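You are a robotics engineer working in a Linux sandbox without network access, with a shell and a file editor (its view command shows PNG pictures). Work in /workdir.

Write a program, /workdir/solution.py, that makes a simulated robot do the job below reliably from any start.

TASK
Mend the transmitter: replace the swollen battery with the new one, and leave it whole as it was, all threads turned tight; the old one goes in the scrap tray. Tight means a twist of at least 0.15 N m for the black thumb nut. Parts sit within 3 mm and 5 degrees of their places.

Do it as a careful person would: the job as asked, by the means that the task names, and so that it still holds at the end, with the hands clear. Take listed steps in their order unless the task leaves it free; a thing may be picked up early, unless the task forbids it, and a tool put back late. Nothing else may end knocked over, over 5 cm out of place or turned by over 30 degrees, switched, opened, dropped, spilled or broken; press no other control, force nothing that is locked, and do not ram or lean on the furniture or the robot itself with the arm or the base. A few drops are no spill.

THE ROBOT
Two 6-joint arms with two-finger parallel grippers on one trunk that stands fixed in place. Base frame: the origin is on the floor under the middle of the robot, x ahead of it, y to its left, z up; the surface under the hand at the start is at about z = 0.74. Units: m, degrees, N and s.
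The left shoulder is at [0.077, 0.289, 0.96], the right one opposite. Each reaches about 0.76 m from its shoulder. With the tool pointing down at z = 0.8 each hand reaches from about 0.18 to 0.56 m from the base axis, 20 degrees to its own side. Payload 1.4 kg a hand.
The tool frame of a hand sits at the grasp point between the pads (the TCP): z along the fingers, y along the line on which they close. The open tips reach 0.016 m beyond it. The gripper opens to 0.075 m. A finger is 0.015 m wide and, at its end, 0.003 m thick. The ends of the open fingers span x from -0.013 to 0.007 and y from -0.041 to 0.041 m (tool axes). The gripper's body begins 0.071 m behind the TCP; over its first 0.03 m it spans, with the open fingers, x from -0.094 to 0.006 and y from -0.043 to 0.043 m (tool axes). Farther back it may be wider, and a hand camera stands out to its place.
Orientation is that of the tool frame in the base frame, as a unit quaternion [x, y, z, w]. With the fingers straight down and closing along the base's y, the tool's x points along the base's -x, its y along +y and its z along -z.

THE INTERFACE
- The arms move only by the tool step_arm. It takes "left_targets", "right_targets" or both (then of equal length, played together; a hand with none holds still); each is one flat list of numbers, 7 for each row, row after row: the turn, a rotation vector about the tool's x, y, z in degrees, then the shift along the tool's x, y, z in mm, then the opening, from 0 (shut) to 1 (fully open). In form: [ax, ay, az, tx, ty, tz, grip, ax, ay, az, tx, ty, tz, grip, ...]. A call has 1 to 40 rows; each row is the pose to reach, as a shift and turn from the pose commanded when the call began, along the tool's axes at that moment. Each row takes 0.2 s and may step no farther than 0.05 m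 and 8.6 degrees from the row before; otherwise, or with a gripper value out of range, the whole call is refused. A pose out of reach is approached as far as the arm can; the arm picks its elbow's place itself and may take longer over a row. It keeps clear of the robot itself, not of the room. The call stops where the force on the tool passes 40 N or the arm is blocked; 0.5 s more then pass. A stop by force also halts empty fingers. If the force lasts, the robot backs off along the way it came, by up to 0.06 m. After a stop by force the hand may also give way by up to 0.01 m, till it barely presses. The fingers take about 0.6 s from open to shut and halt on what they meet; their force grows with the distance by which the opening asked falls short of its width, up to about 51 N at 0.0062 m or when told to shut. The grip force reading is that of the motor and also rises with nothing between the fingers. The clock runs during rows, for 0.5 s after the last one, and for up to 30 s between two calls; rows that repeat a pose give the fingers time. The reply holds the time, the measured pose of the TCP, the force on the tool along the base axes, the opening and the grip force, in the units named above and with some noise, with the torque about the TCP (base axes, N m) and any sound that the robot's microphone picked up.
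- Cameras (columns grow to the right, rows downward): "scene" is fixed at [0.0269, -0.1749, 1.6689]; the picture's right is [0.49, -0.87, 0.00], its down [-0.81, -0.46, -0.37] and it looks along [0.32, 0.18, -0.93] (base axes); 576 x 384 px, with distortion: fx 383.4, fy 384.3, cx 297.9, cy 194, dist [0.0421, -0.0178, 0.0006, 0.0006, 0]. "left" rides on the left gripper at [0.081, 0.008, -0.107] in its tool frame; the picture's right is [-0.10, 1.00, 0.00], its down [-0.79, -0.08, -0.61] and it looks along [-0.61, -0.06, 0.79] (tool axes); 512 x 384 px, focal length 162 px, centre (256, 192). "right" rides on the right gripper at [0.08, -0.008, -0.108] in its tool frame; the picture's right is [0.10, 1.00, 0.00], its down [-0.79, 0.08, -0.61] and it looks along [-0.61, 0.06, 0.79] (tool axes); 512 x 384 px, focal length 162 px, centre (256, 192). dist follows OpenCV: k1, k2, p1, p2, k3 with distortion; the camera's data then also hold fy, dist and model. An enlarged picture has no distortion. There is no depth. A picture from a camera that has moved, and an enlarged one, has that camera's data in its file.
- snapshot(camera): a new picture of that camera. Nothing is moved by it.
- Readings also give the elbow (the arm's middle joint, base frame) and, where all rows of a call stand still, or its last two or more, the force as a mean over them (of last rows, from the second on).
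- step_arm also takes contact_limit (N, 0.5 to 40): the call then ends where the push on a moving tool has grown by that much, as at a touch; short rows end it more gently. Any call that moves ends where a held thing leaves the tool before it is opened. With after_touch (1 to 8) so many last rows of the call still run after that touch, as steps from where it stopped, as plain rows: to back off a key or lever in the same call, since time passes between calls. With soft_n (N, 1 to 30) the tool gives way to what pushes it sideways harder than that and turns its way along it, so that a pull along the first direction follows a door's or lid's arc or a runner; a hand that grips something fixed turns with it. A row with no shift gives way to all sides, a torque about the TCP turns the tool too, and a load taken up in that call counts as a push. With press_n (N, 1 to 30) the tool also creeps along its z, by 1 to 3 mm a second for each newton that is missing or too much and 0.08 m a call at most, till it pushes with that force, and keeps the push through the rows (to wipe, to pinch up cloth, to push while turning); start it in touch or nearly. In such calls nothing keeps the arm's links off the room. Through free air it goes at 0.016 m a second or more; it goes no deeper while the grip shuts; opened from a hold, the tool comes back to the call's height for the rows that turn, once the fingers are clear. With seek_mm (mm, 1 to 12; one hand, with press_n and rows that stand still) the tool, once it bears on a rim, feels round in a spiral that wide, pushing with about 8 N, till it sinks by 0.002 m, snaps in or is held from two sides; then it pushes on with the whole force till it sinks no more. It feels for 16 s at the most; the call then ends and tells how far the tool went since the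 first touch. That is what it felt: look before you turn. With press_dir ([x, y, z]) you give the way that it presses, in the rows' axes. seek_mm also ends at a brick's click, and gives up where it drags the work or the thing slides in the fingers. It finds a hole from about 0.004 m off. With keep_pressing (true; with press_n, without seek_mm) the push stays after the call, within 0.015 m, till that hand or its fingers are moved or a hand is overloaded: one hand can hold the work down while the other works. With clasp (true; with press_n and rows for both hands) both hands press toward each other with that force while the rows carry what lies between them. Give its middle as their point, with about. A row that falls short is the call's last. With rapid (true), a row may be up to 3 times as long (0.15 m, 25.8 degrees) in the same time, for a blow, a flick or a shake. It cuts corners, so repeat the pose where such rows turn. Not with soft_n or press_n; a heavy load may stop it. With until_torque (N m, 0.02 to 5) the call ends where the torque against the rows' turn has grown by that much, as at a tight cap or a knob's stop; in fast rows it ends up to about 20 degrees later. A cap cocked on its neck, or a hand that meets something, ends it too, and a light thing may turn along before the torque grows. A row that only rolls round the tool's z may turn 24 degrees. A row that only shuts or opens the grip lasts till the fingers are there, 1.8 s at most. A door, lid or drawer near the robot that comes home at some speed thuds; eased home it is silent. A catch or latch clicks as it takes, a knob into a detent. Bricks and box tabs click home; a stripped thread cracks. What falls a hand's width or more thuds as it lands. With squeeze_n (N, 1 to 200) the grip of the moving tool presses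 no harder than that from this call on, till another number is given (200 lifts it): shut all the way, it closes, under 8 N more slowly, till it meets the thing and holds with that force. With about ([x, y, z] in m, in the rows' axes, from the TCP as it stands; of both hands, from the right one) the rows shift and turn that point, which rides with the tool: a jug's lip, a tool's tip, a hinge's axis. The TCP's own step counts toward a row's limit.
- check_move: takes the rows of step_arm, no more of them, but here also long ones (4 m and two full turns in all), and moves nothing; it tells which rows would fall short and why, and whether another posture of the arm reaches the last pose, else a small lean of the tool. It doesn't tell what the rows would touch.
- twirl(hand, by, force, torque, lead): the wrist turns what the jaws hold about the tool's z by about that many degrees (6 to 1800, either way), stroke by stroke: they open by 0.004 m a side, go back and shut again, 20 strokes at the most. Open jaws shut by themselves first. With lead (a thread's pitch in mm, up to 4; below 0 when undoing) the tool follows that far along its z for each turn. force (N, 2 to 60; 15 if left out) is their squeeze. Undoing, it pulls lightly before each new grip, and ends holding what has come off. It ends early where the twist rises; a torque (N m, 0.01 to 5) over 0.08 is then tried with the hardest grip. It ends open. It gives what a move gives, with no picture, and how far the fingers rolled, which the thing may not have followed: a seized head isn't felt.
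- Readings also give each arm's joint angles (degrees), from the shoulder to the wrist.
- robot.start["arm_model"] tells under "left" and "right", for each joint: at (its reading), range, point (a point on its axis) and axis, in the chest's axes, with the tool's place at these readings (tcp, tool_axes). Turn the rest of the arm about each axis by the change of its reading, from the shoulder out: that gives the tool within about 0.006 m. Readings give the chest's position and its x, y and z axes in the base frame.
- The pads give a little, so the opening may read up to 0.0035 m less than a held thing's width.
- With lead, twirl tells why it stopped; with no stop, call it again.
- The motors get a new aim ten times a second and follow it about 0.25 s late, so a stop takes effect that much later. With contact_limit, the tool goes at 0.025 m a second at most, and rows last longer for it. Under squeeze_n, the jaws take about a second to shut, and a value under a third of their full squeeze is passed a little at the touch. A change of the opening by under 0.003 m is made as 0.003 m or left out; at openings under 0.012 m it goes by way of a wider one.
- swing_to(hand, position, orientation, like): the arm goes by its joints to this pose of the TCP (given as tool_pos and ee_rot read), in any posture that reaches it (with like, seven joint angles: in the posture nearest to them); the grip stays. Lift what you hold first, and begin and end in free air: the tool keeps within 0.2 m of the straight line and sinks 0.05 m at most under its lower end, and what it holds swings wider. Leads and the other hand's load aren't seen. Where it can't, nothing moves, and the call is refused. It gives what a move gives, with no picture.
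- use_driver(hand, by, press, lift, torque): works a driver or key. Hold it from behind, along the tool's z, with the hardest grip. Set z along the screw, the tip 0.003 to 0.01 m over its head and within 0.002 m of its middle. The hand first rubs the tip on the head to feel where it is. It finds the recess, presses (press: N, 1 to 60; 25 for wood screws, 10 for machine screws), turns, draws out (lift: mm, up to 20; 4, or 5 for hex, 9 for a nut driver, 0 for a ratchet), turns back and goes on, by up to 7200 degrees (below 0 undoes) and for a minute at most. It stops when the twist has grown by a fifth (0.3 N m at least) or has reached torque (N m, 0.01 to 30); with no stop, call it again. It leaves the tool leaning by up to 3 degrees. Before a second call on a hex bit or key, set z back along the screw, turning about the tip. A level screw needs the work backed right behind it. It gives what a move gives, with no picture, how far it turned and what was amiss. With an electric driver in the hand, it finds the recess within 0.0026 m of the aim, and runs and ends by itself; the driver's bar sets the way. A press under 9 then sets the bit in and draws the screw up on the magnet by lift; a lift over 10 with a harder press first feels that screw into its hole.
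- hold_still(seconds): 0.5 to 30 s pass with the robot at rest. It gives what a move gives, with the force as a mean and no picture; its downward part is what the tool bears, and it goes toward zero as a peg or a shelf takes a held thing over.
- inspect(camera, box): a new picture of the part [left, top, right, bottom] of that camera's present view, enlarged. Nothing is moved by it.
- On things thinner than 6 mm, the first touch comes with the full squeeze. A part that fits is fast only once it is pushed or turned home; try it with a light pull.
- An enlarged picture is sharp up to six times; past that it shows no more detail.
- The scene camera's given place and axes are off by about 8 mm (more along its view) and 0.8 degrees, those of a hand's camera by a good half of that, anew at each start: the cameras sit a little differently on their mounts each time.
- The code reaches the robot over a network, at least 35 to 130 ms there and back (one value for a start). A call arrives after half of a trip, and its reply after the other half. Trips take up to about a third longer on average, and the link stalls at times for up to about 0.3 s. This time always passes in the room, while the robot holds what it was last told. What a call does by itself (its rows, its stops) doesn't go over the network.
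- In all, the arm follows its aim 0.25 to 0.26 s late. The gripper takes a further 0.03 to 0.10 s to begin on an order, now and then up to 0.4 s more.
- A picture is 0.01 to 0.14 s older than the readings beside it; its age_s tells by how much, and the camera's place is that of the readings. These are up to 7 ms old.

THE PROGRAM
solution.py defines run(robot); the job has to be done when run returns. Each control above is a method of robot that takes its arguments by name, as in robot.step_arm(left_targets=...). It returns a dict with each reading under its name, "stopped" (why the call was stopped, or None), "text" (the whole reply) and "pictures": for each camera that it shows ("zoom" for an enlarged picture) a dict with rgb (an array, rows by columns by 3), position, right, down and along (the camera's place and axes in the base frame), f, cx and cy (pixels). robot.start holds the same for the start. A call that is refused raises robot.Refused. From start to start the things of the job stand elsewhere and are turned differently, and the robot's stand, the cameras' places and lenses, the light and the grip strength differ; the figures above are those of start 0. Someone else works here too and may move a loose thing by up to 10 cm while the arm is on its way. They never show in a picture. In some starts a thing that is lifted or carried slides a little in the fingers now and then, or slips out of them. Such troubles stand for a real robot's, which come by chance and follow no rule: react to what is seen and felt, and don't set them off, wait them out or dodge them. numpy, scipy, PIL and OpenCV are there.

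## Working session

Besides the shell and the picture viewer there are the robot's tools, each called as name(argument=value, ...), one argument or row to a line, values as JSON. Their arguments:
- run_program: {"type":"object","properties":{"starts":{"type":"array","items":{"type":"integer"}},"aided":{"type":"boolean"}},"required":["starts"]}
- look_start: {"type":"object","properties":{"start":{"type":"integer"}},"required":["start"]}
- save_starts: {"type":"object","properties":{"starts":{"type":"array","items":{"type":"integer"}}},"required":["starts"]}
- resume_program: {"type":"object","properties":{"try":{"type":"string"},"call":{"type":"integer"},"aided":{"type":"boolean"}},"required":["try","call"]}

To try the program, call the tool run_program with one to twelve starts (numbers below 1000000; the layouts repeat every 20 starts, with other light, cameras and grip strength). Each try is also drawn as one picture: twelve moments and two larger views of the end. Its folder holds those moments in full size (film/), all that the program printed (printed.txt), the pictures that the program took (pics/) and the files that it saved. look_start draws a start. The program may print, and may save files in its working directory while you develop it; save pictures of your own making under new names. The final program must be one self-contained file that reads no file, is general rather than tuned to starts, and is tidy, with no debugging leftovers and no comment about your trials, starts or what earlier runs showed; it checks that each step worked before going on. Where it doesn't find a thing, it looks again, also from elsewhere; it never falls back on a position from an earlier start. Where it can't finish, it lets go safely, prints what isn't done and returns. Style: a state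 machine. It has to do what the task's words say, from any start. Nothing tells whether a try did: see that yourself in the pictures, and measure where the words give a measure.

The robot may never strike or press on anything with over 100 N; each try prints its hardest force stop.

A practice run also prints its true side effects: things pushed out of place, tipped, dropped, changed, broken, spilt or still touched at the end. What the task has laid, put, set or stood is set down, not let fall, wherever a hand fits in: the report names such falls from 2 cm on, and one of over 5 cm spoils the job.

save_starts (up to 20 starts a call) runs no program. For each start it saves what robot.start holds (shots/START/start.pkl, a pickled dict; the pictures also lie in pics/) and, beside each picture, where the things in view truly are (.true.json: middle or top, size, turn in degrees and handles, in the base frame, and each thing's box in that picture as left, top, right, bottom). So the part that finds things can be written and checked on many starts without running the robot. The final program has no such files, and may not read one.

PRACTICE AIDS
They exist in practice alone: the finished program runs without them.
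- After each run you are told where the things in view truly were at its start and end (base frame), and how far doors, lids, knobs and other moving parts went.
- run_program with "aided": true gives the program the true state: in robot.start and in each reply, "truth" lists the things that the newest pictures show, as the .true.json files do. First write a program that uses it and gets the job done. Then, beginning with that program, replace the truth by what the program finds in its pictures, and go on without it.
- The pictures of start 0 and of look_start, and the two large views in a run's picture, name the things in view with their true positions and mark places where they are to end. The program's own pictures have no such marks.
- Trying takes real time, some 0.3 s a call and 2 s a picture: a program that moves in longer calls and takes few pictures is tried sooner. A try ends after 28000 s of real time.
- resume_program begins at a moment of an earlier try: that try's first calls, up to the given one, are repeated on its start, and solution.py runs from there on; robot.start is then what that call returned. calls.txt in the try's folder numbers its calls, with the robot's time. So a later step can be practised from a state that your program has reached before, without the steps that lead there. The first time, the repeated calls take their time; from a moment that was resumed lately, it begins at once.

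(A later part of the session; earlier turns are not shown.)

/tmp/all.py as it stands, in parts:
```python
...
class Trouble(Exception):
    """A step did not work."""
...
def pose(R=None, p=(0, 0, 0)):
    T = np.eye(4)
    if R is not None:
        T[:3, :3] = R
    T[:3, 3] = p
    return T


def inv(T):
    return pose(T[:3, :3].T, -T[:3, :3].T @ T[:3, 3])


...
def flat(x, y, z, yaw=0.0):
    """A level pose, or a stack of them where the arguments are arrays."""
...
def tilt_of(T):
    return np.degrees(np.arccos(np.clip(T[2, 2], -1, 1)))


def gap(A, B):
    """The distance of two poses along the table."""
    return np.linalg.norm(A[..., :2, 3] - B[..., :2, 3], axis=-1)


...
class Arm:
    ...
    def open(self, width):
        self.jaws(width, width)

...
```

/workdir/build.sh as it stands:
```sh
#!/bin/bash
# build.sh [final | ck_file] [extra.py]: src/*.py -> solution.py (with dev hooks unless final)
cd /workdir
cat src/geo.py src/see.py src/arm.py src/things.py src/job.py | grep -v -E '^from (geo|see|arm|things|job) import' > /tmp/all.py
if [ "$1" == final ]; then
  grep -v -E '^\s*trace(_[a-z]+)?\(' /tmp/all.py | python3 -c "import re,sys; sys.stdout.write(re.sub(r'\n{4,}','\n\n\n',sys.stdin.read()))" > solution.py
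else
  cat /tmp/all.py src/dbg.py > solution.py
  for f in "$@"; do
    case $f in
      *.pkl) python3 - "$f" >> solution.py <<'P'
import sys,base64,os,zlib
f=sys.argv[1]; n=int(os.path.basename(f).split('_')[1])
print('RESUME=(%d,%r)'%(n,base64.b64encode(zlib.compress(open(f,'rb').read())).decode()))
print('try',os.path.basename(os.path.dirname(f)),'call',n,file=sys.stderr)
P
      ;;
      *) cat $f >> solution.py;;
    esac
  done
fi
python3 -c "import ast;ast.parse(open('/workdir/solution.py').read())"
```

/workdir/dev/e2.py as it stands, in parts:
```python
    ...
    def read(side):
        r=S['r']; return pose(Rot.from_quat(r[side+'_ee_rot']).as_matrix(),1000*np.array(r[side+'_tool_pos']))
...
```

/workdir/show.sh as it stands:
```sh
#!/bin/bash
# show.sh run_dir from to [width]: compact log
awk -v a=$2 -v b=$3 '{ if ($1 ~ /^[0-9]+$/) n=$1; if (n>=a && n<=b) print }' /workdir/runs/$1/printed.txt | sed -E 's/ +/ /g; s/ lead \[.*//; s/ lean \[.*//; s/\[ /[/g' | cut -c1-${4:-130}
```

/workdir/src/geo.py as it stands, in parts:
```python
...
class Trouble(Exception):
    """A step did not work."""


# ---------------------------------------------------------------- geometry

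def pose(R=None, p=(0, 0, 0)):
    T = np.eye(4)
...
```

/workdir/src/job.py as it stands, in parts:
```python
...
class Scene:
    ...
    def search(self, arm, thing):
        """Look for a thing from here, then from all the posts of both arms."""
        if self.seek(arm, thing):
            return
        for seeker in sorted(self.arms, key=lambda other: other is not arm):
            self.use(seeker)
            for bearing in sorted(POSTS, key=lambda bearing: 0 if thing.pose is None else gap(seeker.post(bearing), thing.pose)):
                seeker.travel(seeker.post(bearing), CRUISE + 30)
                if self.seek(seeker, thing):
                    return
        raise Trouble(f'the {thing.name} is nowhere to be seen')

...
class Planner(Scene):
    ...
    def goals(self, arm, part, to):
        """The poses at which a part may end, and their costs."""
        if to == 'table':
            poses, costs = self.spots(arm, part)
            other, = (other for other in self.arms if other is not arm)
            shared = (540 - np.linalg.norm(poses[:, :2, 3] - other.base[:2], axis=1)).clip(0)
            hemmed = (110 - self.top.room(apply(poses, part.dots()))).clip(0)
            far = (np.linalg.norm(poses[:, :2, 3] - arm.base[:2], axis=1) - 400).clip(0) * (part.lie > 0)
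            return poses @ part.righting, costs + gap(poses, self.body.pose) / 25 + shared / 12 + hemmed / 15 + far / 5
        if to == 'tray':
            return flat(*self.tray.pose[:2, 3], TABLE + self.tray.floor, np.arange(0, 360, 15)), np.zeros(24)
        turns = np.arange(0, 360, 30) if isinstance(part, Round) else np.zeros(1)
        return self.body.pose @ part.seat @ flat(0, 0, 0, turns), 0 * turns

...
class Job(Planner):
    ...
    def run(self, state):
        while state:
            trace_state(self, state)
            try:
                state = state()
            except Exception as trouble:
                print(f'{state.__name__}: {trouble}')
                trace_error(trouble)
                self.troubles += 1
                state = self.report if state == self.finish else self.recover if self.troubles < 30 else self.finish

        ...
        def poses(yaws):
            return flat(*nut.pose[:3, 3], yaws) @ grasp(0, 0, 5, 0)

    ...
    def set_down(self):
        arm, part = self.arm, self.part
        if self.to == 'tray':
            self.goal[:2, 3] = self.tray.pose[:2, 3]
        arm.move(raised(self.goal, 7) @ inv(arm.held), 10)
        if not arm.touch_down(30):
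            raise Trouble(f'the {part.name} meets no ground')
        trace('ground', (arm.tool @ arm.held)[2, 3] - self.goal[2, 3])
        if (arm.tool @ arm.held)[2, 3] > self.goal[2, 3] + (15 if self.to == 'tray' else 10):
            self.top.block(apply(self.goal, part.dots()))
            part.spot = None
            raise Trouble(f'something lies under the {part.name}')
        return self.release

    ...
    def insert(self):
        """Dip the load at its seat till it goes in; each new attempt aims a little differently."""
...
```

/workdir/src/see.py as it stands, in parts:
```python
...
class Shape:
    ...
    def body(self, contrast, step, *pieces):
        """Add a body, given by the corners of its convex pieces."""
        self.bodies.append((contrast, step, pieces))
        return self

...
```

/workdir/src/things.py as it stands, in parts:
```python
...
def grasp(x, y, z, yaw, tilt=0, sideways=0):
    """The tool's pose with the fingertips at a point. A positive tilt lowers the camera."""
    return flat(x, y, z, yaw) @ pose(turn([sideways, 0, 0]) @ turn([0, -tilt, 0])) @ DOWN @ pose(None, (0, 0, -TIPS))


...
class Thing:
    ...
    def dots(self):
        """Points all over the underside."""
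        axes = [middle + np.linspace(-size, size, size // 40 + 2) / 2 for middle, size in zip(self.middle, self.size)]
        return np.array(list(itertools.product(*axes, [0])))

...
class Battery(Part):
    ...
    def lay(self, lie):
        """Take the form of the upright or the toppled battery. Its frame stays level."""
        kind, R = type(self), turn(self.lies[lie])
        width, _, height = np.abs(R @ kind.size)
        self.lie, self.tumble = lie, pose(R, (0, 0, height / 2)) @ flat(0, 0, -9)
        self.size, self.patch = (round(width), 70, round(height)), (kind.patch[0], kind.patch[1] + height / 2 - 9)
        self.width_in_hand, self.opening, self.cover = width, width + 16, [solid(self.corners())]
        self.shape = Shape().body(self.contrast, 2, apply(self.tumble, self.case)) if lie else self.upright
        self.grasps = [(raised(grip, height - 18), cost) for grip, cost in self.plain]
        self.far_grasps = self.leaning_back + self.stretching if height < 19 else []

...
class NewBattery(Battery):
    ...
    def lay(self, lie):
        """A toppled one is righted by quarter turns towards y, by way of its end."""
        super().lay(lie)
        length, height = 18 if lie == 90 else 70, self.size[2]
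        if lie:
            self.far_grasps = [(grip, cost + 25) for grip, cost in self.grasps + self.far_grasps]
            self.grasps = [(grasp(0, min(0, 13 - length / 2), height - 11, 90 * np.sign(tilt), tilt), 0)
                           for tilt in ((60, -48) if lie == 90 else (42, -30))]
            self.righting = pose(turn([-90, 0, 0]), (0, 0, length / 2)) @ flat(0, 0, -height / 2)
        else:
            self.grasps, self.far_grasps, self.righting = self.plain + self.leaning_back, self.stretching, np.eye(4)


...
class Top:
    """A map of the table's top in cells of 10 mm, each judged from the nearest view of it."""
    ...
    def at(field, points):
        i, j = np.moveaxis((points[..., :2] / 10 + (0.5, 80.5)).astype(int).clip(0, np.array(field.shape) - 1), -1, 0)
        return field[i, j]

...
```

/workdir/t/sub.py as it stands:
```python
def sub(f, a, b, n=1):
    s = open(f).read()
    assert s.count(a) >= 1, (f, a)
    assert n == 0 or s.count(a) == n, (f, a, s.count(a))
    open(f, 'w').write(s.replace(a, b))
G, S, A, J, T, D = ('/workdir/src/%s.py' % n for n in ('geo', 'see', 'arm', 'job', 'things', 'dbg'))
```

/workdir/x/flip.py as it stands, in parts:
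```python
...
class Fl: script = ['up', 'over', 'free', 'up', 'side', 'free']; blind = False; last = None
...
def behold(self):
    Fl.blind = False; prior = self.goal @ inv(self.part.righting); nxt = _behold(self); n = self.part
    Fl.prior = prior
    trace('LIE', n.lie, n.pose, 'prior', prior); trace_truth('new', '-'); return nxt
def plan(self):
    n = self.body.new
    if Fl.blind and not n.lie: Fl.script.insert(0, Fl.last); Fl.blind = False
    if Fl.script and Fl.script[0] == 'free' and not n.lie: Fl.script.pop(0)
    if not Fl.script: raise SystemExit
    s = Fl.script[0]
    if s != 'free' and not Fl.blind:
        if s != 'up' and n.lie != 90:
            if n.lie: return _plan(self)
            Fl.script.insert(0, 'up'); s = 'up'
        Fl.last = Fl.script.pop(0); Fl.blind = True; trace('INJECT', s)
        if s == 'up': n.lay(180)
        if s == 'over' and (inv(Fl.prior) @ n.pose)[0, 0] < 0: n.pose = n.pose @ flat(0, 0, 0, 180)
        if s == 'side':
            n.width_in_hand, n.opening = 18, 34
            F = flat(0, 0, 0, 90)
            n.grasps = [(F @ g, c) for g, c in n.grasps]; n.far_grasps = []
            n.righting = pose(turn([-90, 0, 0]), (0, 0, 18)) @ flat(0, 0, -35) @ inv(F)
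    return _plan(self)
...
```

run_program(
  starts=[13,1,6],
  aided=true,
)

```text
start 13: the program ran to its end; ended at 456 s after 224 calls; force stops 0; side effects: none; picture: runs/045_start13/film.png
truly, at the start (base frame, m): transmitter housing middle [0.368, 0.163, 0.766], turned -96.0 degrees; screen board middle [0.33, 0.167, 0.774], turned -96.0 degrees; orange key pad middle [0.299, 0.171, 0.776], turned -96.0 degrees; white face plate middle [0.33, 0.167, 0.785], turned -96.0 degrees; new battery middle [0.48, -0.013, 0.749], turned -156.0 degrees; black thumb nut middle [0.297, 0.233, 0.786], turned -96.0 degrees; black thumb nut middle [0.284, 0.11, 0.786], turned -96.0 degrees; blue stick knob middle [0.352, 0.223, 0.79], turned -96.0 degrees; blue stick knob middle [0.34, 0.108, 0.79], turned -96.0 degrees; scrap top [0.268, -0.049, 0.744], turned -91.0 degrees; scrap tray middle [0.268, -0.049, 0.754], turned -91.0 degrees; leaflet middle [0.688, -0.045, 0.873], turned -82.0 degrees
truly, at the end (base frame, m): transmitter housing middle [0.368, 0.163, 0.766], turned -96.0 degrees; screen board middle [0.33, 0.167, 0.774], turned -96.0 degrees; orange key pad middle [0.299, 0.171, 0.776], turned -96.0 degrees; white face plate middle [0.33, 0.167, 0.785], turned -96.0 degrees; new battery middle [0.422, -0.162, 0.775], turned -151.0 degrees; black thumb nut middle [0.297, 0.233, 0.786], turned -96.0 degrees; black thumb nut middle [0.284, 0.11, 0.786], turned -96.0 degrees; blue stick knob middle [0.352, 0.223, 0.79], turned -96.0 degrees; blue stick knob middle [0.34, 0.108, 0.79], turned -96.0 degrees; scrap top [0.264, -0.051, 0.744], turned -92.0 degrees; scrap tray middle [0.264, -0.051, 0.754], turned -92.0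 degrees; leaflet middle [0.688, -0.045, 0.873], turned -82.0 degrees
58.5] at [423.3 -161.1 741.6 y-58.5 t0.9] lean [1.5 4.9 0. ] lift -8.7
 224    fit new battery q=0.29 d [ -5.7 -13.3   0. ] [  0.3   0.5 -58.3] at [414.4 -167.8 768.0 y-58.3 t0.6] lean [1.5 4.9 0. ] lift -8.7
 224    fit new battery q=0.85 d [-3.5  0.7 -6.3] [ 1.9  0.6 31.4] at [417.2 -153.5 733.7 y31.4 t2.0] lean [1.5 4.9 0. ] lift -8.7
 224    fit new battery q=0.85 d [-3.5  0.7 -6.3] [  -0.8    2.6 -148.6] at [417.2 -153.5 733.7 y-148.6 t2.0] lean [1.5 4.9 0. ] lift -8.7
 224    fit new battery q=0.78 d [  2.9   5.1 -34.5] [ 2.3  1.8 31.7] at [416.0 -153.5 733.5 y31.8 t2.8] lean [1.5 4.9 0. ] lift -8.7
 224    fit new battery q=0.78 d [  2.9   5.1 -34.5] [  -2.3    3.  -148.2] at [416.0 -153.5 733.5 y-148.2 t2.8] lean [1.5 4.9 0. ] lift -8.7
 224    fit new battery q=0.67 d [ 6.5  6.  26.7] [  3.8   0.2 121.8] at [431.8 -145.5 766.7 y121.8 t3.1] lean [1.5 4.9 0. ] lift -8.7
 224    fit new battery q=0.67 d [ 6.5  6.  26.7] [ -0.2   3.3 -58.2] at [431.8 -145.5 766.7 y-58.2 t3.1] lean [1.5 4.9 0. ] lift -8.7
 224    fit new battery q=0.67 d [14.1 10.4 -0.5] [  3.6   0.  121.8] at [431.8 -145.5 767.5 y121.8 t3.0] lean [1.5 4.9 0. ] lift -8.7
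 224    fit new battery q=0.67 d [14.1 10.4 -0.5] [ -0.    3.1 -58.1] at [431.8 -145.5 767.5 y-58.2 t3.0] lean [1.5 4.9 0. ] lift -8.7
 224    fit new battery q=0.28 d [ 14.5  -5.7 -19.7] [ -0.2  -0.7 -57. ] at [434.6 -153.2 747.5 y-55.5 t19.5] lean [1.5 4.9 0. ] lift -8.7
 224    fit new battery q=0.20 d [  5.9  17.  -18. ] [  0.6   0.4 -57. ] at [426.0 -144.7 745.2 y-55.5 t19.3] lean [1.5 4.9 0. ] lift -8.7
 224    fit new battery q=0.27 d [ -3.4 -12.   -3.3] [ -8.9   4.8 120.6] at [415.8 -166.5 766.0 y121.7 t17.1] lean [1.5 4.9 0. ] lift -8.7
 224    fit new battery q=0.26 d [-11.   -1.4  17.8] [ -0.8  -0.7 121.2] at [403.8 -155.9 781.0 y119.5 t20.9] lean [1.5 4.9 0. ] lift -8.7
 224 LIE 90 [417.2 -153.5 733.7 y31.4 t2.0] prior [400.0 -160.0 740.0 y30.0 t0.0]
        truth new battery [ 422. -162.  775.] yaw -151.0 tilt 90 rel [317.6 125.2  35. ]
 224 == plan t=456 cpu=147 new battery table
 224 INJECT side
plan: no way is seen to bring the new battery to the table
 224 == recover t=456 cpu=148 new battery table
STOPPED

start 1: the program ran to its end; ended at 469 s after 212 calls; force stops 0; side effects: none; picture: runs/045_start1/film.png
truly, at the start (base frame, m): transmitter housing middle [0.367, 0.253, 0.766], turned -129.0 degrees; screen board middle [0.338, 0.276, 0.774], turned -129.0 degrees; orange key pad middle [0.313, 0.296, 0.776], turned -129.0 degrees; white face plate middle [0.338, 0.276, 0.785], turned -129.0 degrees; new battery middle [0.474, -0.048, 0.749], turned 171.0 degrees; black thumb nut middle [0.346, 0.35, 0.786], turned -129.0 degrees; black thumb nut middle [0.268, 0.253, 0.786], turned -129.0 degrees; blue stick knob middle [0.387, 0.311, 0.79], turned -129.0 degrees; blue stick knob middle [0.314, 0.221, 0.79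], turned -129.0 degrees; scrap top [0.335, -0.22, 0.744], turned -90.0 degrees; scrap tray middle [0.335, -0.22, 0.754], turned -90.0 degrees
truly, at the end (base frame, m): transmitter housing middle [0.367, 0.253, 0.766], turned -129.0 degrees; screen board middle [0.338, 0.276, 0.774], turned -129.0 degrees; orange key pad middle [0.313, 0.296, 0.776], turned -129.0 degrees; white face plate middle [0.338, 0.276, 0.785], turned -129.0 degrees; new battery middle [0.265, 0.44, 0.749], turned 2.0 degrees; black thumb nut middle [0.346, 0.35, 0.786], turned -129.0 degrees; black thumb nut middle [0.268, 0.253, 0.786], turned -129.0 degrees; blue stick knob middle [0.387, 0.311, 0.79], turned -129.0 degrees; blue stick knob middle [0.314, 0.221, 0.79], turned -129.0 degrees; scrap top [0.335, -0.22, 0.744], turned -90.0 degrees; scrap tray middle [0.335, -0.22, 0.754], turned -90.0 degrees
1.4] at [265.7 438.6 735.9 y1.5 t4.8] lean [-3.   0.  -0.2] lift -0.6
 212    fit new battery q=0.83 d [ 5.8 11.  -9.6] [-1.1 -8.8  0.3] at [270.0 439.5 730.4 y0.3 t8.9] lean [-3.   0.  -0.2] lift -0.6
 212    fit new battery q=0.82 d [  8.7  16.1 -33.2] [  -6.4   -1.9 -179.8] at [265.9 439.0 734.8 y-179.9 t4.2] lean [-3.   0.  -0.2] lift -0.6
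 212    fit new battery q=0.72 d [-5.3 -3.6 24.6] [ 0.8 -6.6 91. ] at [252.4 419.7 764.6 y91.3 t5.9] lean [-3.   0.  -0.2] lift -0.6
 212    fit new battery q=0.72 d [-5.3 -3.6 24.6] [  6.5   0.8 -88.8] at [252.4 419.7 764.6 y-88.7 t5.9] lean [-3.   0.  -0.2] lift -0.6
 212    fit new battery q=0.74 d [ 1.7  1.9 -3.3] [ 0.8 -6.5 91. ] at [252.4 419.7 764.7 y91.2 t5.9] lean [-3.   0.  -0.2] lift -0.6
 212    fit new battery q=0.74 d [ 1.7  1.9 -3.3] [  6.5   0.8 -88.8] at [252.4 419.7 764.7 y-88.8 t5.9] lean [-3.   0.  -0.2] lift -0.6
 212    fit new battery q=0.70 d [  1.3  14.  -22.6] [ 4.7 -9.9  0.8] at [263.2 440.7 717.4 y0.4 t10.9] lean [-3.   0.  -0.2] lift -0.6
 212    fit new battery q=0.70 d [  1.3  14.  -22.6] [  15.4    7.3 -178.4] at [263.2 440.7 717.4 y-179.6 t10.9] lean [-3.   0.  -0.2] lift -0.6
 212    fit new battery q=0.66 d [-3.7 14.2 14. ] [4.9 4.7 1.4] at [251.2 435.4 782.0 y1.6 t6.8] lean [-3.   0.  -0.2] lift -0.6
 212    fit new battery q=0.66 d [-3.7 14.2 14. ] [  -7.4    7.6 -178.3] at [251.2 435.4 782.0 y-178.4 t6.8] lean [-3.   0.  -0.2] lift -0.6
 212    fit new battery q=0.86 d [  8.5   3.7 -33.8] [-16.6   0.6   1. ] at [265.7 438.0 737.5 y1.1 t3.5] lean [-3.   0.  -0.2] lift -0.6
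 212    fit new battery q=0.84 d [  8.4  23.2 -23.3] [17.7 -0.  -0.1] at [265.6 436.8 738.2 y-0.1 t2.3] lean [-3.   0.  -0.2] lift -0.6
 212    fit new battery q=0.85 d [ 19.   16.  -28.1] [  3.6 -12.6   2.4] at [265.5 438.9 735.1 y2.0 t8.3] lean [-3.   0.  -0.2] lift -0.6
 212    fit new battery q=0.82 d [ -1.5  14.7 -33. ] [-0.5 15.6  0.3] at [267.1 437.6 736.5 y0.2 t4.4] lean [-3.   0.  -0.2] lift -0.6
 212 LIE 0 [266.8 429.4 740.0 y1.1 t0.0] prior [260.0 440.0 740.0 y0.0 t0.0]
        truth new battery [265. 440. 749.] yaw 2.0 tilt 0 rel [ -81.1 -159.5    9. ]
 212 == plan t=469 cpu=186 new battery table
STOPPED

start 6: the program ran to its end; ended at 1001 s after 169 calls; force stops 0; side effects: rc battery on the floor; picture: runs/045_start6/film.png
truly, at the start (base frame, m): transmitter housing middle [0.53, 0.115, 0.766], turned -121.0 degrees; screen board middle [0.498, 0.134, 0.774], turned -121.0 degrees; orange key pad middle [0.471, 0.15, 0.776], turned -121.0 degrees; white face plate middle [0.498, 0.134, 0.785], turned -121.0 degrees; new battery middle [0.557, -0.089, 0.749], turned -59.0 degrees; black thumb nut middle [0.495, 0.208, 0.786], turned -121.0 degrees; black thumb nut middle [0.432, 0.101, 0.786], turned -121.0 degrees; blue stick knob middle [0.542, 0.176, 0.79], turned -121.0 degrees; blue stick knob middle [0.482, 0.076, 0.79], turned -121.0 degrees; scrap top [0.435, -0.22, 0.744], turned -90.0 degrees; scrap tray middle [0.435, -0.22, 0.754], turned -90.0 degrees
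truly, at the end (base frame, m): transmitter housing middle [0.448, 0.149, 0.766], turned -105.0 degrees; screen board middle [0.411, 0.159, 0.774], turned -105.0 degrees; orange key pad middle [0.38, 0.168, 0.776], turned -105.0 degrees; white face plate middle [0.411, 0.159, 0.785], turned -105.0 degrees; black thumb nut middle [0.389, 0.229, 0.786], turned -105.0 degrees; black thumb nut middle [0.356, 0.11, 0.786], turned -105.0 degrees; blue stick knob middle [0.442, 0.21, 0.79], turned -105.0 degrees; blue stick knob middle [0.411, 0.099, 0.79], turned -105.0 degrees; scrap top [0.435, -0.22, 0.744], turned -90.0 degrees
] at [384.9 -177.7 768.2 y-151.0 t0.2] lean [0.2 0.5 0. ] lift 1.0
 166    fit new battery q=0.19 d [  2.9 -59.1  -3. ] [ -0.4  -4.9 119.4] at [410.9 -152.4 737.0 y119.5 t4.1] lean [0.2 0.5 0. ] lift 1.0
 166    fit new battery q=0.19 d [  2.9 -59.1  -3. ] [  4.3  -0.4 -60.5] at [410.9 -152.4 737.0 y-60.5 t4.1] lean [0.2 0.5 0. ] lift 1.0
 166    fit new battery q=0.43 d [  6.4 -70.1  -4.1] [ 0.7 -3.7 89.7] at [401.5 -184.4 763.9 y89.8 t3.4] lean [0.2 0.5 0. ] lift 1.0
 166    fit new battery q=0.43 d [  6.4 -70.1  -4.1] [  3.8   0.7 -90.2] at [401.5 -184.4 763.9 y-90.2 t3.4] lean [0.2 0.5 0. ] lift 1.0
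 166    fit new battery q=0.26 d [ 26.3 -28.1   6. ] [ 5.6 -7.1 90.4] at [425.5 -136.1 764.1 y90.8 t28.1] lean [0.2 0.5 0. ] lift 1.0
 166    fit new battery q=0.22 d [  3.8 -76.7  20.6] [-0.6 -0.4 90.4] at [403.0 -172.6 813.6 y90.5 t20.1] lean [0.2 0.5 0. ] lift 1.0
 166    fit new battery q=0.21 d [ 39.5 -26.8   2.3] [ -0.3  -0.4 101.7] at [437.2 -134.4 756.6 y101.0 t19.6] lean [0.2 0.5 0. ] lift 1.0
 166    fit new battery q=0.21 d [ 19.7 -39.4   3.5] [-0.4 -0.1 79.4] at [416.6 -147.0 778.0 y80.0 t20.3] lean [0.2 0.5 0. ] lift 1.0
 167    fit new battery q=0.38 d [ 147.9   32.7 -169.5] [  -6.6  -57.4 -163.9] at [560.0 -53.7 570.5 y-175.6 t38.8] lean [0.2 0.5 0. ] lift 1.0
 167    fit new battery q=0.48 d [  0.9 -86.1   4. ] [ 2.1  4.  93.2] at [413.0 -172.5 744.0 y93.3 t4.0] lean [0.2 0.5 0. ] lift 1.0
 167    fit new battery q=0.29 d [-22.2 -87.6   2.8] [   0.6   -1.1 -178.9] at [378.0 -193.6 742.8 y-178.9 t0.8] lean [0.2 0.5 0. ] lift 1.0
 167    fit new battery q=0.29 d [-22.2 -87.6   2.8] [-0.7 -0.4  1.1] at [378.0 -193.6 742.8 y1.1 t0.8] lean [0.2 0.5 0. ] lift 1.0
 167    fit new battery q=0.48 d [ -2.9 -83.8  10.9] [ 0.  -2.  90.2] at [405.1 -177.1 750.9 y90.3 t1.8] lean [0.2 0.5 0. ] lift 1.0
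 167    fit new battery q=0.48 d [ -2.9 -83.8  10.9] [  2.    0.  -89.7] at [405.1 -177.1 750.9 y-89.7 t1.8] lean [0.2 0.5 0. ] lift 1.0
 168     . r t1000 [234.2 -546.6 1022.3 y124.8 t10.7] F [1.1 0.1 1.2] Mz 0.0 w61.4 lead [-0.42 -0.52 -0.08 -0.15  0.35 -0.  ]
find: the new battery is nowhere to be seen
 169 == recover t=1000 cpu=1864 new battery table
STOPPED
```

```bash
cd /workdir && for s in 13 1 6; do echo "--- $s"; grep -E "INJECT|LIE|truth|^[a-z_]+: | plan |ground|##" runs/045_start$s/printed.txt | grep -v "==" | sed -E 's/ +/ /g; s/ rel .*//; s/new battery //; s/ prior.*//' | cut -c1-110 | head -44; done
```

```text
--- 13
 25 INJECT up
 25 plan table 70.54 right [0.0 0.0 21.0 y90.0 t0.0] table
 46 ground -3.28
 51 LIE 0 [401.1 -57.2 740.0 y-150.3 t0.0]
 truth [404. -70. 749.] yaw -153.0 tilt 0
 51 INJECT up
 51 plan table 20.67 right [0.0 -30.0 20.9 y90.0 t30.0] table
 65 ground 9.14
 70 LIE 90 [422.5 -111.3 738.3 y-28.7 t1.7]
 truth [ 428. -119. 775.] yaw -32.0 tilt 90
 70 INJECT over
 70 plan table 64.64 right [0.0 0.0 73.0 y90.0 t0.0] table
 89 ground 0.18
 94 LIE 90 [397.5 -166.4 740.0 y29.9 t0.0]
 truth [ 398. -170. 775.] yaw 27.0 tilt 90
 94 plan table 24.30 right [0.0 -11.9 69.7 y90.0 t48.0] table
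 109 ground 14.64
set_down: something lies under the new battery
 116 ground 0.55
 121 LIE 90 [411.9 -162.7 740.0 y30.8 t0.0]
 truth [ 417. -167. 775.] yaw -151.0 tilt 90
 121 plan table 22.65 right [0.0 -11.9 69.7 y90.0 t48.0] table
 137 ground 16.41
set_down: something lies under the new battery
 144 ground 1.38
 149 LIE 90 [412.4 -163.5 740.0 y31.8 t0.0]
 truth [ 417. -168. 775.] yaw 29.0 tilt 90
 149 plan table 24.92 right [0.0 -11.9 69.7 y90.0 t48.0] table
 164 ground 17.71
set_down: something lies under the new battery
 170 ground 4.83
 175 LIE 90 [407.8 -169.9 740.0 y1.3 t0.0]
 truth [ 408. -175. 775.] yaw -2.0 tilt 90
 175 plan table 20.82 right [0.0 -11.9 69.7 y90.0 t48.0] table
 192 ground 9.11
 197 LIE 0 [383.4 -126.4 740.0 y150.8 t0.0]
 truth [ 386. -141. 749.] yaw 148.0 tilt 0
 197 INJECT up
 197 plan table 21.76 right [-0.0 -32.7 18.9 y-90.0 t42.0] table
 219 ground -10.54
 224 LIE 90 [417.2 -153.5 733.7 y31.4 t2.0]
 truth [ 422. -162. 775.] yaw -151.0 tilt 90
 224 INJECT side
plan: no way is seen to bring the to the table
--- 1
 26 INJECT up
 26 plan table 26.71 right [-0.0 -32.7 18.9 y-90.0 t42.0] table
 42 ground 8.14
 47 LIE 90 [416.9 -118.3 744.9 y-149.7 t1.3]
 truth [ 417. -113. 775.] yaw -151.0 tilt 90
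 47 INJECT over
 47 plan table 36.98 right [0.0 -11.9 69.7 y90.0 t48.0] table
 64 ## step_arm ['stopped in row 3 (right hand): the held thing left the tool; the commanded pose is now the m
set_down: the has left the fingers
 72 LIE 180 [387.4 -106.2 745.7 y65.4 t10.2]
 truth [ 388. -106. 749.] yaw -115.0 tilt 180
 72 plan table 22.85 left [-0.0 -32.7 18.9 y-90.0 t42.0] table
 90 ground 6.21
 95 LIE 90 [253.1 519.5 740.0 y-151.2 t0.0]
 truth [259. 520. 775.] yaw -150.0 tilt 90
 95 plan table 70.83 left [0.0 3.3 73.9 y90.0 t12.0] table
 111 ground 0.71
 116 LIE 90 [396.8 637.0 740.0 y-120.8 t0.0]
 truth [398. 639. 775.] yaw -119.0 tilt 90
 116 plan table 17.28 left [-0.0 -13.9 67.0 y-90.0 t60.0] table
 136 ground 1.24
 141 LIE 0 [274.0 431.5 740.0 y1.3 t0.0]
 truth [266. 442. 749.] yaw 2.0 tilt 0
 141 INJECT up
 141 plan table 19.56 left [0.0 -30.0 20.9 y90.0 t30.0] table
 150 ## step_arm ['stopped in row 4 (left hand): the held thing left the tool; the commanded pose is now the m
carry: the has left the fingers
 158 LIE 0 [266.8 458.6 740.0 y-3.9 t0.0]
 truth [267. 460. 749.] yaw -2.0 tilt 0
 158 INJECT up
 158 plan table 20.30 left [0.0 -30.0 20.9 y90.0 t30.0] table
 173 ground 0.38
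 178 LIE 90 [254.4 521.4 740.0 y-1.2 t0.0]
 truth [259. 521. 775.] yaw 0.0 tilt 90
 178 INJECT side
plan: no way is seen to bring the to the table
 189 LIE 90 [256.7 521.7 740.0 y-1.6 t0.0]
 truth [259. 521. 775.] yaw 0.0 tilt 90
 189 plan table 17.80 left [-0.0 -13.9 67.0 y-90.0 t60.0] table
 207 ground 1.33
 212 LIE 0 [266.8 429.4 740.0 y1.1 t0.0]
 truth [265. 440. 749.] yaw 2.0 tilt 0
--- 6
 40 INJECT up
 40 plan table 61.32 right [-0.0 -22.7 20.4 y-90.0 t33.0] table
 55 ground 1.35
 60 LIE 90 [428.5 -81.3 737.0 y60.6 t6.4]
 truth [422. -86. 775.] yaw 59.0 tilt 90
 60 INJECT over
 60 plan table 63.27 right [0.0 0.0 73.0 y90.0 t0.0] table
 75 ground 0.12
 80 LIE 90 [355.9 -86.2 740.0 y29.9 t0.0]
 truth [360. -84. 775.] yaw 28.0 tilt 90
 80 plan table 21.11 right [0.0 -11.9 69.7 y90.0 t48.0] table
 91 ## step_arm ['stopped in row 14 (right hand): the held thing left the tool; the commanded pose is now the 
 92 ## swing_to ['heard: thud, thud']
carry: the has left the fingers
find: the is nowhere to be seen
find: the is nowhere to be seen
find: the is nowhere to be seen
```

```bash
cd /workdir && ./show.sh 045_start13 94 109 130 | awk '!/fit new/ || $1>94' | cut -c1-120; echo; ./show.sh 045_start6 81 92 130 | cut -c1-120; echo; ./show.sh 045_start1 54 64 130 | cut -c1-120; echo;  ./show.sh 045_start1 144 150 130 | cut -c1-120
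```

```text
 94 LIE 90 [397.5 -166.4 740.0 y29.9 t0.0] prior [404.5 -167.8 775.0 y-150.0 t90.0]
 truth new battery [398. -170. 775.] yaw 27.0 tilt 90 rel [328. 102.1 35. ]
 94 == plan t=167 cpu=65 new battery table
 94 plan new battery table 24.30 right [0.0 -11.9 69.7 y90.0 t48.0] table
 94 == approach t=167 cpu=65 new battery table
 95 . r t196 [421.6 -204.3 839.9 y120.5 t47.6] F [0.9 0.3 0.7] Mz 0.04 w52.3
 96 fit new battery q=0.99 d [-7.9 -2.7 -5.8] [-1.2 -1.1 -1.5] at [392.0 -172.6 734.2 y28.5 t1.7]
 96 == pick t=196 cpu=65 new battery table
 97 . r t197 [404.0 -196.2 820.6 y119.8 t46.5] F [1.7 -0.5 -1.3] Mz 0.02 w52.3
 98 fit new battery q=0.86 d [0.9 1.8 2.4] [-0.2 -0.1 0.4] at [391.9 -170.6 736.6 y28.9 t1.9]
 99 . r t198 [402.4 -193.8 824.1 y118.8 t48.0] F [0.8 -0.4 -1. ] Mz 0.05 w52.3
 100 . r t200 [394.0 -179.4 808.2 y118.3 t48.0] F [0.4 0. 0. ] Mz 0.02 w52.3
 101 . r t201 [394.7 -180.6 809.4 y118.7 t47.9] F [0.2 -0.4 -1.2] Mz 0.03 w52.3
 102 . r t202 [395.2 -180.5 809.7 y119.0 t47.9] F [-0.3 -0.1 -0.1] Mz -0.05 w35.5
 102 == lift t=202 cpu=65 new battery table
 103 . r t204 [398.9 -180.8 825.0 y119.7 t47.6] F [0.5 0.2 -2.8] Mz -0.02 w35.5
 104 fit new battery q=0.85 d [0.6 -1.1 1.1] [-0.1 -0.5 -0.2] at [394.7 -170.5 756.4 y28.7 t1.1]
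 104 == carry t=204 cpu=65 new battery table
 105 . r t212 [379.5 -150.2 791.8 y-121.1 t41.0] F [1. -0.3 0.8] Mz 0.0 w35.5
 106 fit new battery q=0.92 d [0. 0.1 0. ] [0.1 -0. 0.2] at [413.9 -91.1 779.1 y149.7 t88.9]
 106 == set_down t=212 cpu=65 new battery table
 107 . r t214 [385.6 -146.1 772.0 y-119.8 t42.8] F [-0.8 -0.5 3.2] Mz -0.01 w35.5
 108 . r t214 [388.4 -144.8 771.9 y-119.2 t43.8] F [-1.3 -1.9 6.1] Mz 0.0 w35.5
 109 . r t215 [390.0 -143.7 771.8 y-119.0 t44.8] F [-1.9 -0.6 5.6] Mz -0.05 w35.5
 109 ground 14.64
set_down: something lies under the new battery
 109 == recover t=215 cpu=65 new battery table

 81 . r t184 [377.2 -123.8 837.3 y120.1 t47.7] F [0.3 -0.5 0.6] Mz 0.0 w52.1
 82 fit new battery q=0.97 d [-5.6 -0.2 -5.4] [-1.7 3.8 -1. ] at [351.1 -89.2 734.6 y28.9 t4.2]
 82 == pick t=184 cpu=63 new battery table
 83 . r t185 [368.8 -108.6 819.5 y114.7 t46.8] F [0.7 -0.5 -0.1] Mz 0.03 w52.1
 84 fit new battery q=0.82 d [1.5 2.2 0.9] [-0.1 0.1 0.5] at [351.4 -86.4 735.4 y29.3 t4.3]
 85 . r t187 [371.8 -106.5 826.0 y119.2 t48.5] F [-1. 0.2 1.6] Mz 0.03 w52.1
 86 . r t188 [369.9 -105.3 824.9 y119.4 t48.4] F [0.3 0.1 0.9] Mz -0.01 w52.1
 87 . r t189 [361.5 -91.9 809.7 y119.2 t48.1] F [1.3 0.2 0.7] Mz 0.02 w52.1
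 88 . r t191 [360.4 -91.5 808.9 y119.0 t48.2] F [-0.9 -1.1 1. ] Mz 0.02 w35.3
 88 == lift t=191 cpu=63 new battery table
 89 . r t193 [361.2 -91.5 821.7 y118.9 t48.1] F [-0.3 -0.4 -2.6] Mz 0.01 w35.3
 90 fit new battery q=0.85 d [0.2 0.1 0.6] [0. -0.7 -0.2] at [355.8 -81.3 753.3 y29.2 t0.5]
 90 == carry t=193 cpu=63 new battery table
 91 ## step_arm ['stopped in row 14 (right hand): the held thing left the tool; the commanded pose is now the measured o
 91 . r t196 [367.5 -76.0 900.1 y135.4 t1.0] F [0.4 -0.5 -0.3] Mz 0.0 w0.0
 92 ## swing_to ['heard: thud, thud']
carry: the new battery has left the fingers
 92 == recover t=197 cpu=63 new battery table

 54 . r t116 [433.7 -135.6 823.4 y119.8 t48.1] F [0.2 -0.5 0.2] Mz 0.02 w52.4
 55 . r t118 [422.6 -121.9 806.5 y119.5 t48.3] F [0.4 -0.8 -0.6] Mz 0.06 w52.4
 56 . r t119 [422.3 -122.0 806.2 y119.5 t48.3] F [3.3 -1.5 -0.8] Mz 0.02 w52.4
 57 . r t120 [423.7 -121.3 808.4 y119.5 t48.2] F [1. 0.2 -0.7] Mz 0.04 w52.4
 58 . r t121 [424.1 -121.0 808.7 y119.3 t48.1] F [1.6 -1. -1.2] Mz 0.0 w52.4
 59 . r t123 [424.2 -120.8 809.3 y119.5 t48.3] F [-0.1 0.2 -0.6] Mz 0.04 w35.4
 59 == lift t=123 cpu=42 new battery table
 60 . r t124 [423.9 -120.6 821.1 y119.5 t48.3] F [-2.6 -0.3 -1. ] Mz -0.02 w35.4
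 61 fit new battery q=0.85 d [0.3 -0.4 0.4] [0. -0.5 -0.1] at [418.8 -111.0 752.2 y29.8 t0.4]
 61 == carry t=124 cpu=42 new battery table
 62 . r t131 [366.5 -84.1 790.6 y149.8 t40.9] F [0. -0.5 0. ] Mz 0.01 w35.4
 63 fit new battery q=0.99 d [0. 0. 0.1] [0.2 0. 0.2] at [425.8 -118.7 778.7 y59.9 t88.9]
 63 == set_down t=131 cpu=42 new battery table
 64 ## step_arm ['stopped in row 3 (right hand): the held thing left the tool; the commanded pose is now the measured on
 64 . r t132 [370.6 -83.5 768.0 y149.7 t42.0] F [-0.5 -1.1 1.3] Mz -0.01 w0.0
set_down: the new battery has left the fingers

 144 . l t332 [260.7 482.8 780.3 y-90.4 t29.2] F [0.2 -1.3 -0.5] Mz 0.01 w52.2
 145 fit new battery q=1.00 d [-0. 0.4 -0.1] [0.7 0.9 -0. ] at [260.6 440.9 739.9 y180.0 t1.1]
 146 . l t334 [259.1 470.9 760.5 y-90.5 t29.8] F [0.4 -0.1 0.4] Mz 0.0 w52.2
 147 . l t335 [258.3 470.7 759.3 y-90.5 t30.0] F [-1.2 -0.9 1.2] Mz 0.0 w35.4
 147 == lift t=335 cpu=122 new battery table
 148 . l t337 [260.5 472.8 774.9 y-90.8 t29.1] F [0.6 0.9 -1.8] Mz 0.02 w35.4
 149 fit new battery q=1.00 d [1.2 1.1 -0.2] [-0.7 0.1 0.9] at [261.2 442.7 755.0 y-179.1 t1.7]
 149 == carry t=337 cpu=123 new battery table
 150 ## step_arm ['stopped in row 4 (left hand): the held thing left the tool; the commanded pose is now the measured on
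 150 . l t338 [263.7 477.5 847.3 y-90.8 t26.1] F [0.9 2.6 -0.2] Mz -0.03 w0.0
carry: the new battery has left the fingers
```

```bash
cd /workdir && python3 - <<'E'
exec(open('t/sub.py').read())
sub(T, """        \"\"\"Points all over the underside.\"\"\"
        axes = [middle + np.linspace(-size, size, size // 40 + 2) / 2 for middle, size in zip(self.middle, self.size)]
""", """        \"\"\"Points all over the underside, as it is when upright.\"\"\"
        axes = [middle + np.linspace(-size, size, size // 40 + 2) / 2 for middle, size in zip(self.middle, type(self).size)]
""")
sub(T, """        width, _, height = np.abs(R @ kind.size)
        self.lie, self.tumble = lie, pose(R, (0, 0, height / 2)) @ flat(0, 0, -9)
        self.size, self.patch = (round(width), 70, round(height)), (kind.patch[0], kind.patch[1] + height / 2 - 9)
""", """        width, _, height = self.size = np.abs(R @ kind.size)
        self.lie, self.tumble = lie, pose(R, (0, 0, height / 2)) @ flat(0, 0, -9)
        self.patch = kind.patch[0], kind.patch[1] + height / 2 - 9
        self.yaws = range(0, 180 if lie == 180 else 360, 12) if lie else kind.yaws
""")
sub(T, """        length, height = 18 if lie == 90 else 70, self.size[2]
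        if lie:
            self.far_grasps = [(grip, cost + 25) for grip, cost in self.grasps + self.far_grasps]
            self.grasps = [(grasp(0, min(0, 13 - length / 2), height - 11, 90 * np.sign(tilt), tilt), 0)
                           for tilt in ((60, -48) if lie == 90 else (42, -30))]
""", """        _, length, height = self.size
        if lie:
            y, z, tilts = (2, 56, (60, -48)) if lie == 90 else (-21, height - 11, (42, -30))
            self.far_grasps = [(grip, cost + 25) for grip, cost in self.grasps + self.far_grasps]
            self.grasps = [(grasp(0, y, z, 90 * np.sign(tilt), tilt), 0) for tilt in tilts]
""")
sub(J, """            far = (np.linalg.norm(poses[:, :2, 3] - arm.base[:2], axis=1) - 400).clip(0) * (part.lie > 0)
            return poses @ part.righting, costs + gap(poses, self.body.pose) / 25 + shared / 12 + hemmed / 15 + far / 5
""", """            if part.lie:    # it is righted close by, and far from the table's edge
                far = (np.linalg.norm(poses[:, :2, 3] - arm.base[:2], axis=1) - 400).clip(0)
                edgy = (110 - Top.at(self.top.to_edge, poses[:, :3, 3])).clip(0)
                return poses @ part.righting, costs + gap(poses, part.pose) / 25 + hemmed / 15 + (far + edgy) / 5
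            return poses, costs + gap(poses, self.body.pose) / 25 + shared / 12 + hemmed / 15
""")
sub(J, "self.goal[2, 3] + (15 if self.to == 'tray' else 10):", "self.goal[2, 3] + (22 if part.lie else 15 if self.to == 'tray' else 10):")
sub(G, '''    """A step did not work."""
''', '''    """A step did not work."""


class Missing(Trouble):
    """A thing was looked for everywhere in vain."""
''')
sub(J, "raise Trouble(f'the {thing.name} is nowhere to be seen')", "raise Missing(f'the {thing.name} is nowhere to be seen')")
sub(J, "                self.troubles += 1\n", "                self.troubles += 9 if isinstance(trouble, Missing) else 1\n")
sub('x/flip.py', "; n.far_grasps = []", "; n.far_grasps = [(F @ g, c) for g, c in n.far_grasps]")
sub('x/flip.py', "        if s == 'side':\n", "        if s == 'side':\n            n.size = np.array([36, 18, 70.]); \n")
sub('x/flip.py', "    if Fl.blind and not n.lie:", "    if Fl.last in ('side', 'over') and n.lie == 90 and not Fl.blind: Fl.script.insert(0, Fl.last); Fl.last = None\n    if n.lie != 90 and not Fl.blind: Fl.last = None\n    if Fl.blind and not n.lie:")
sub('x/flip.py', "Fl.blind = False; prior = self.goal @ inv(self.part.righting);", "Fl.blind = False; prior = self.goal @ inv(self.part.righting) if tilt_of(self.goal) > 45 else self.goal;")
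E
./build.sh x/flip.py
```

```text
(no output)
```

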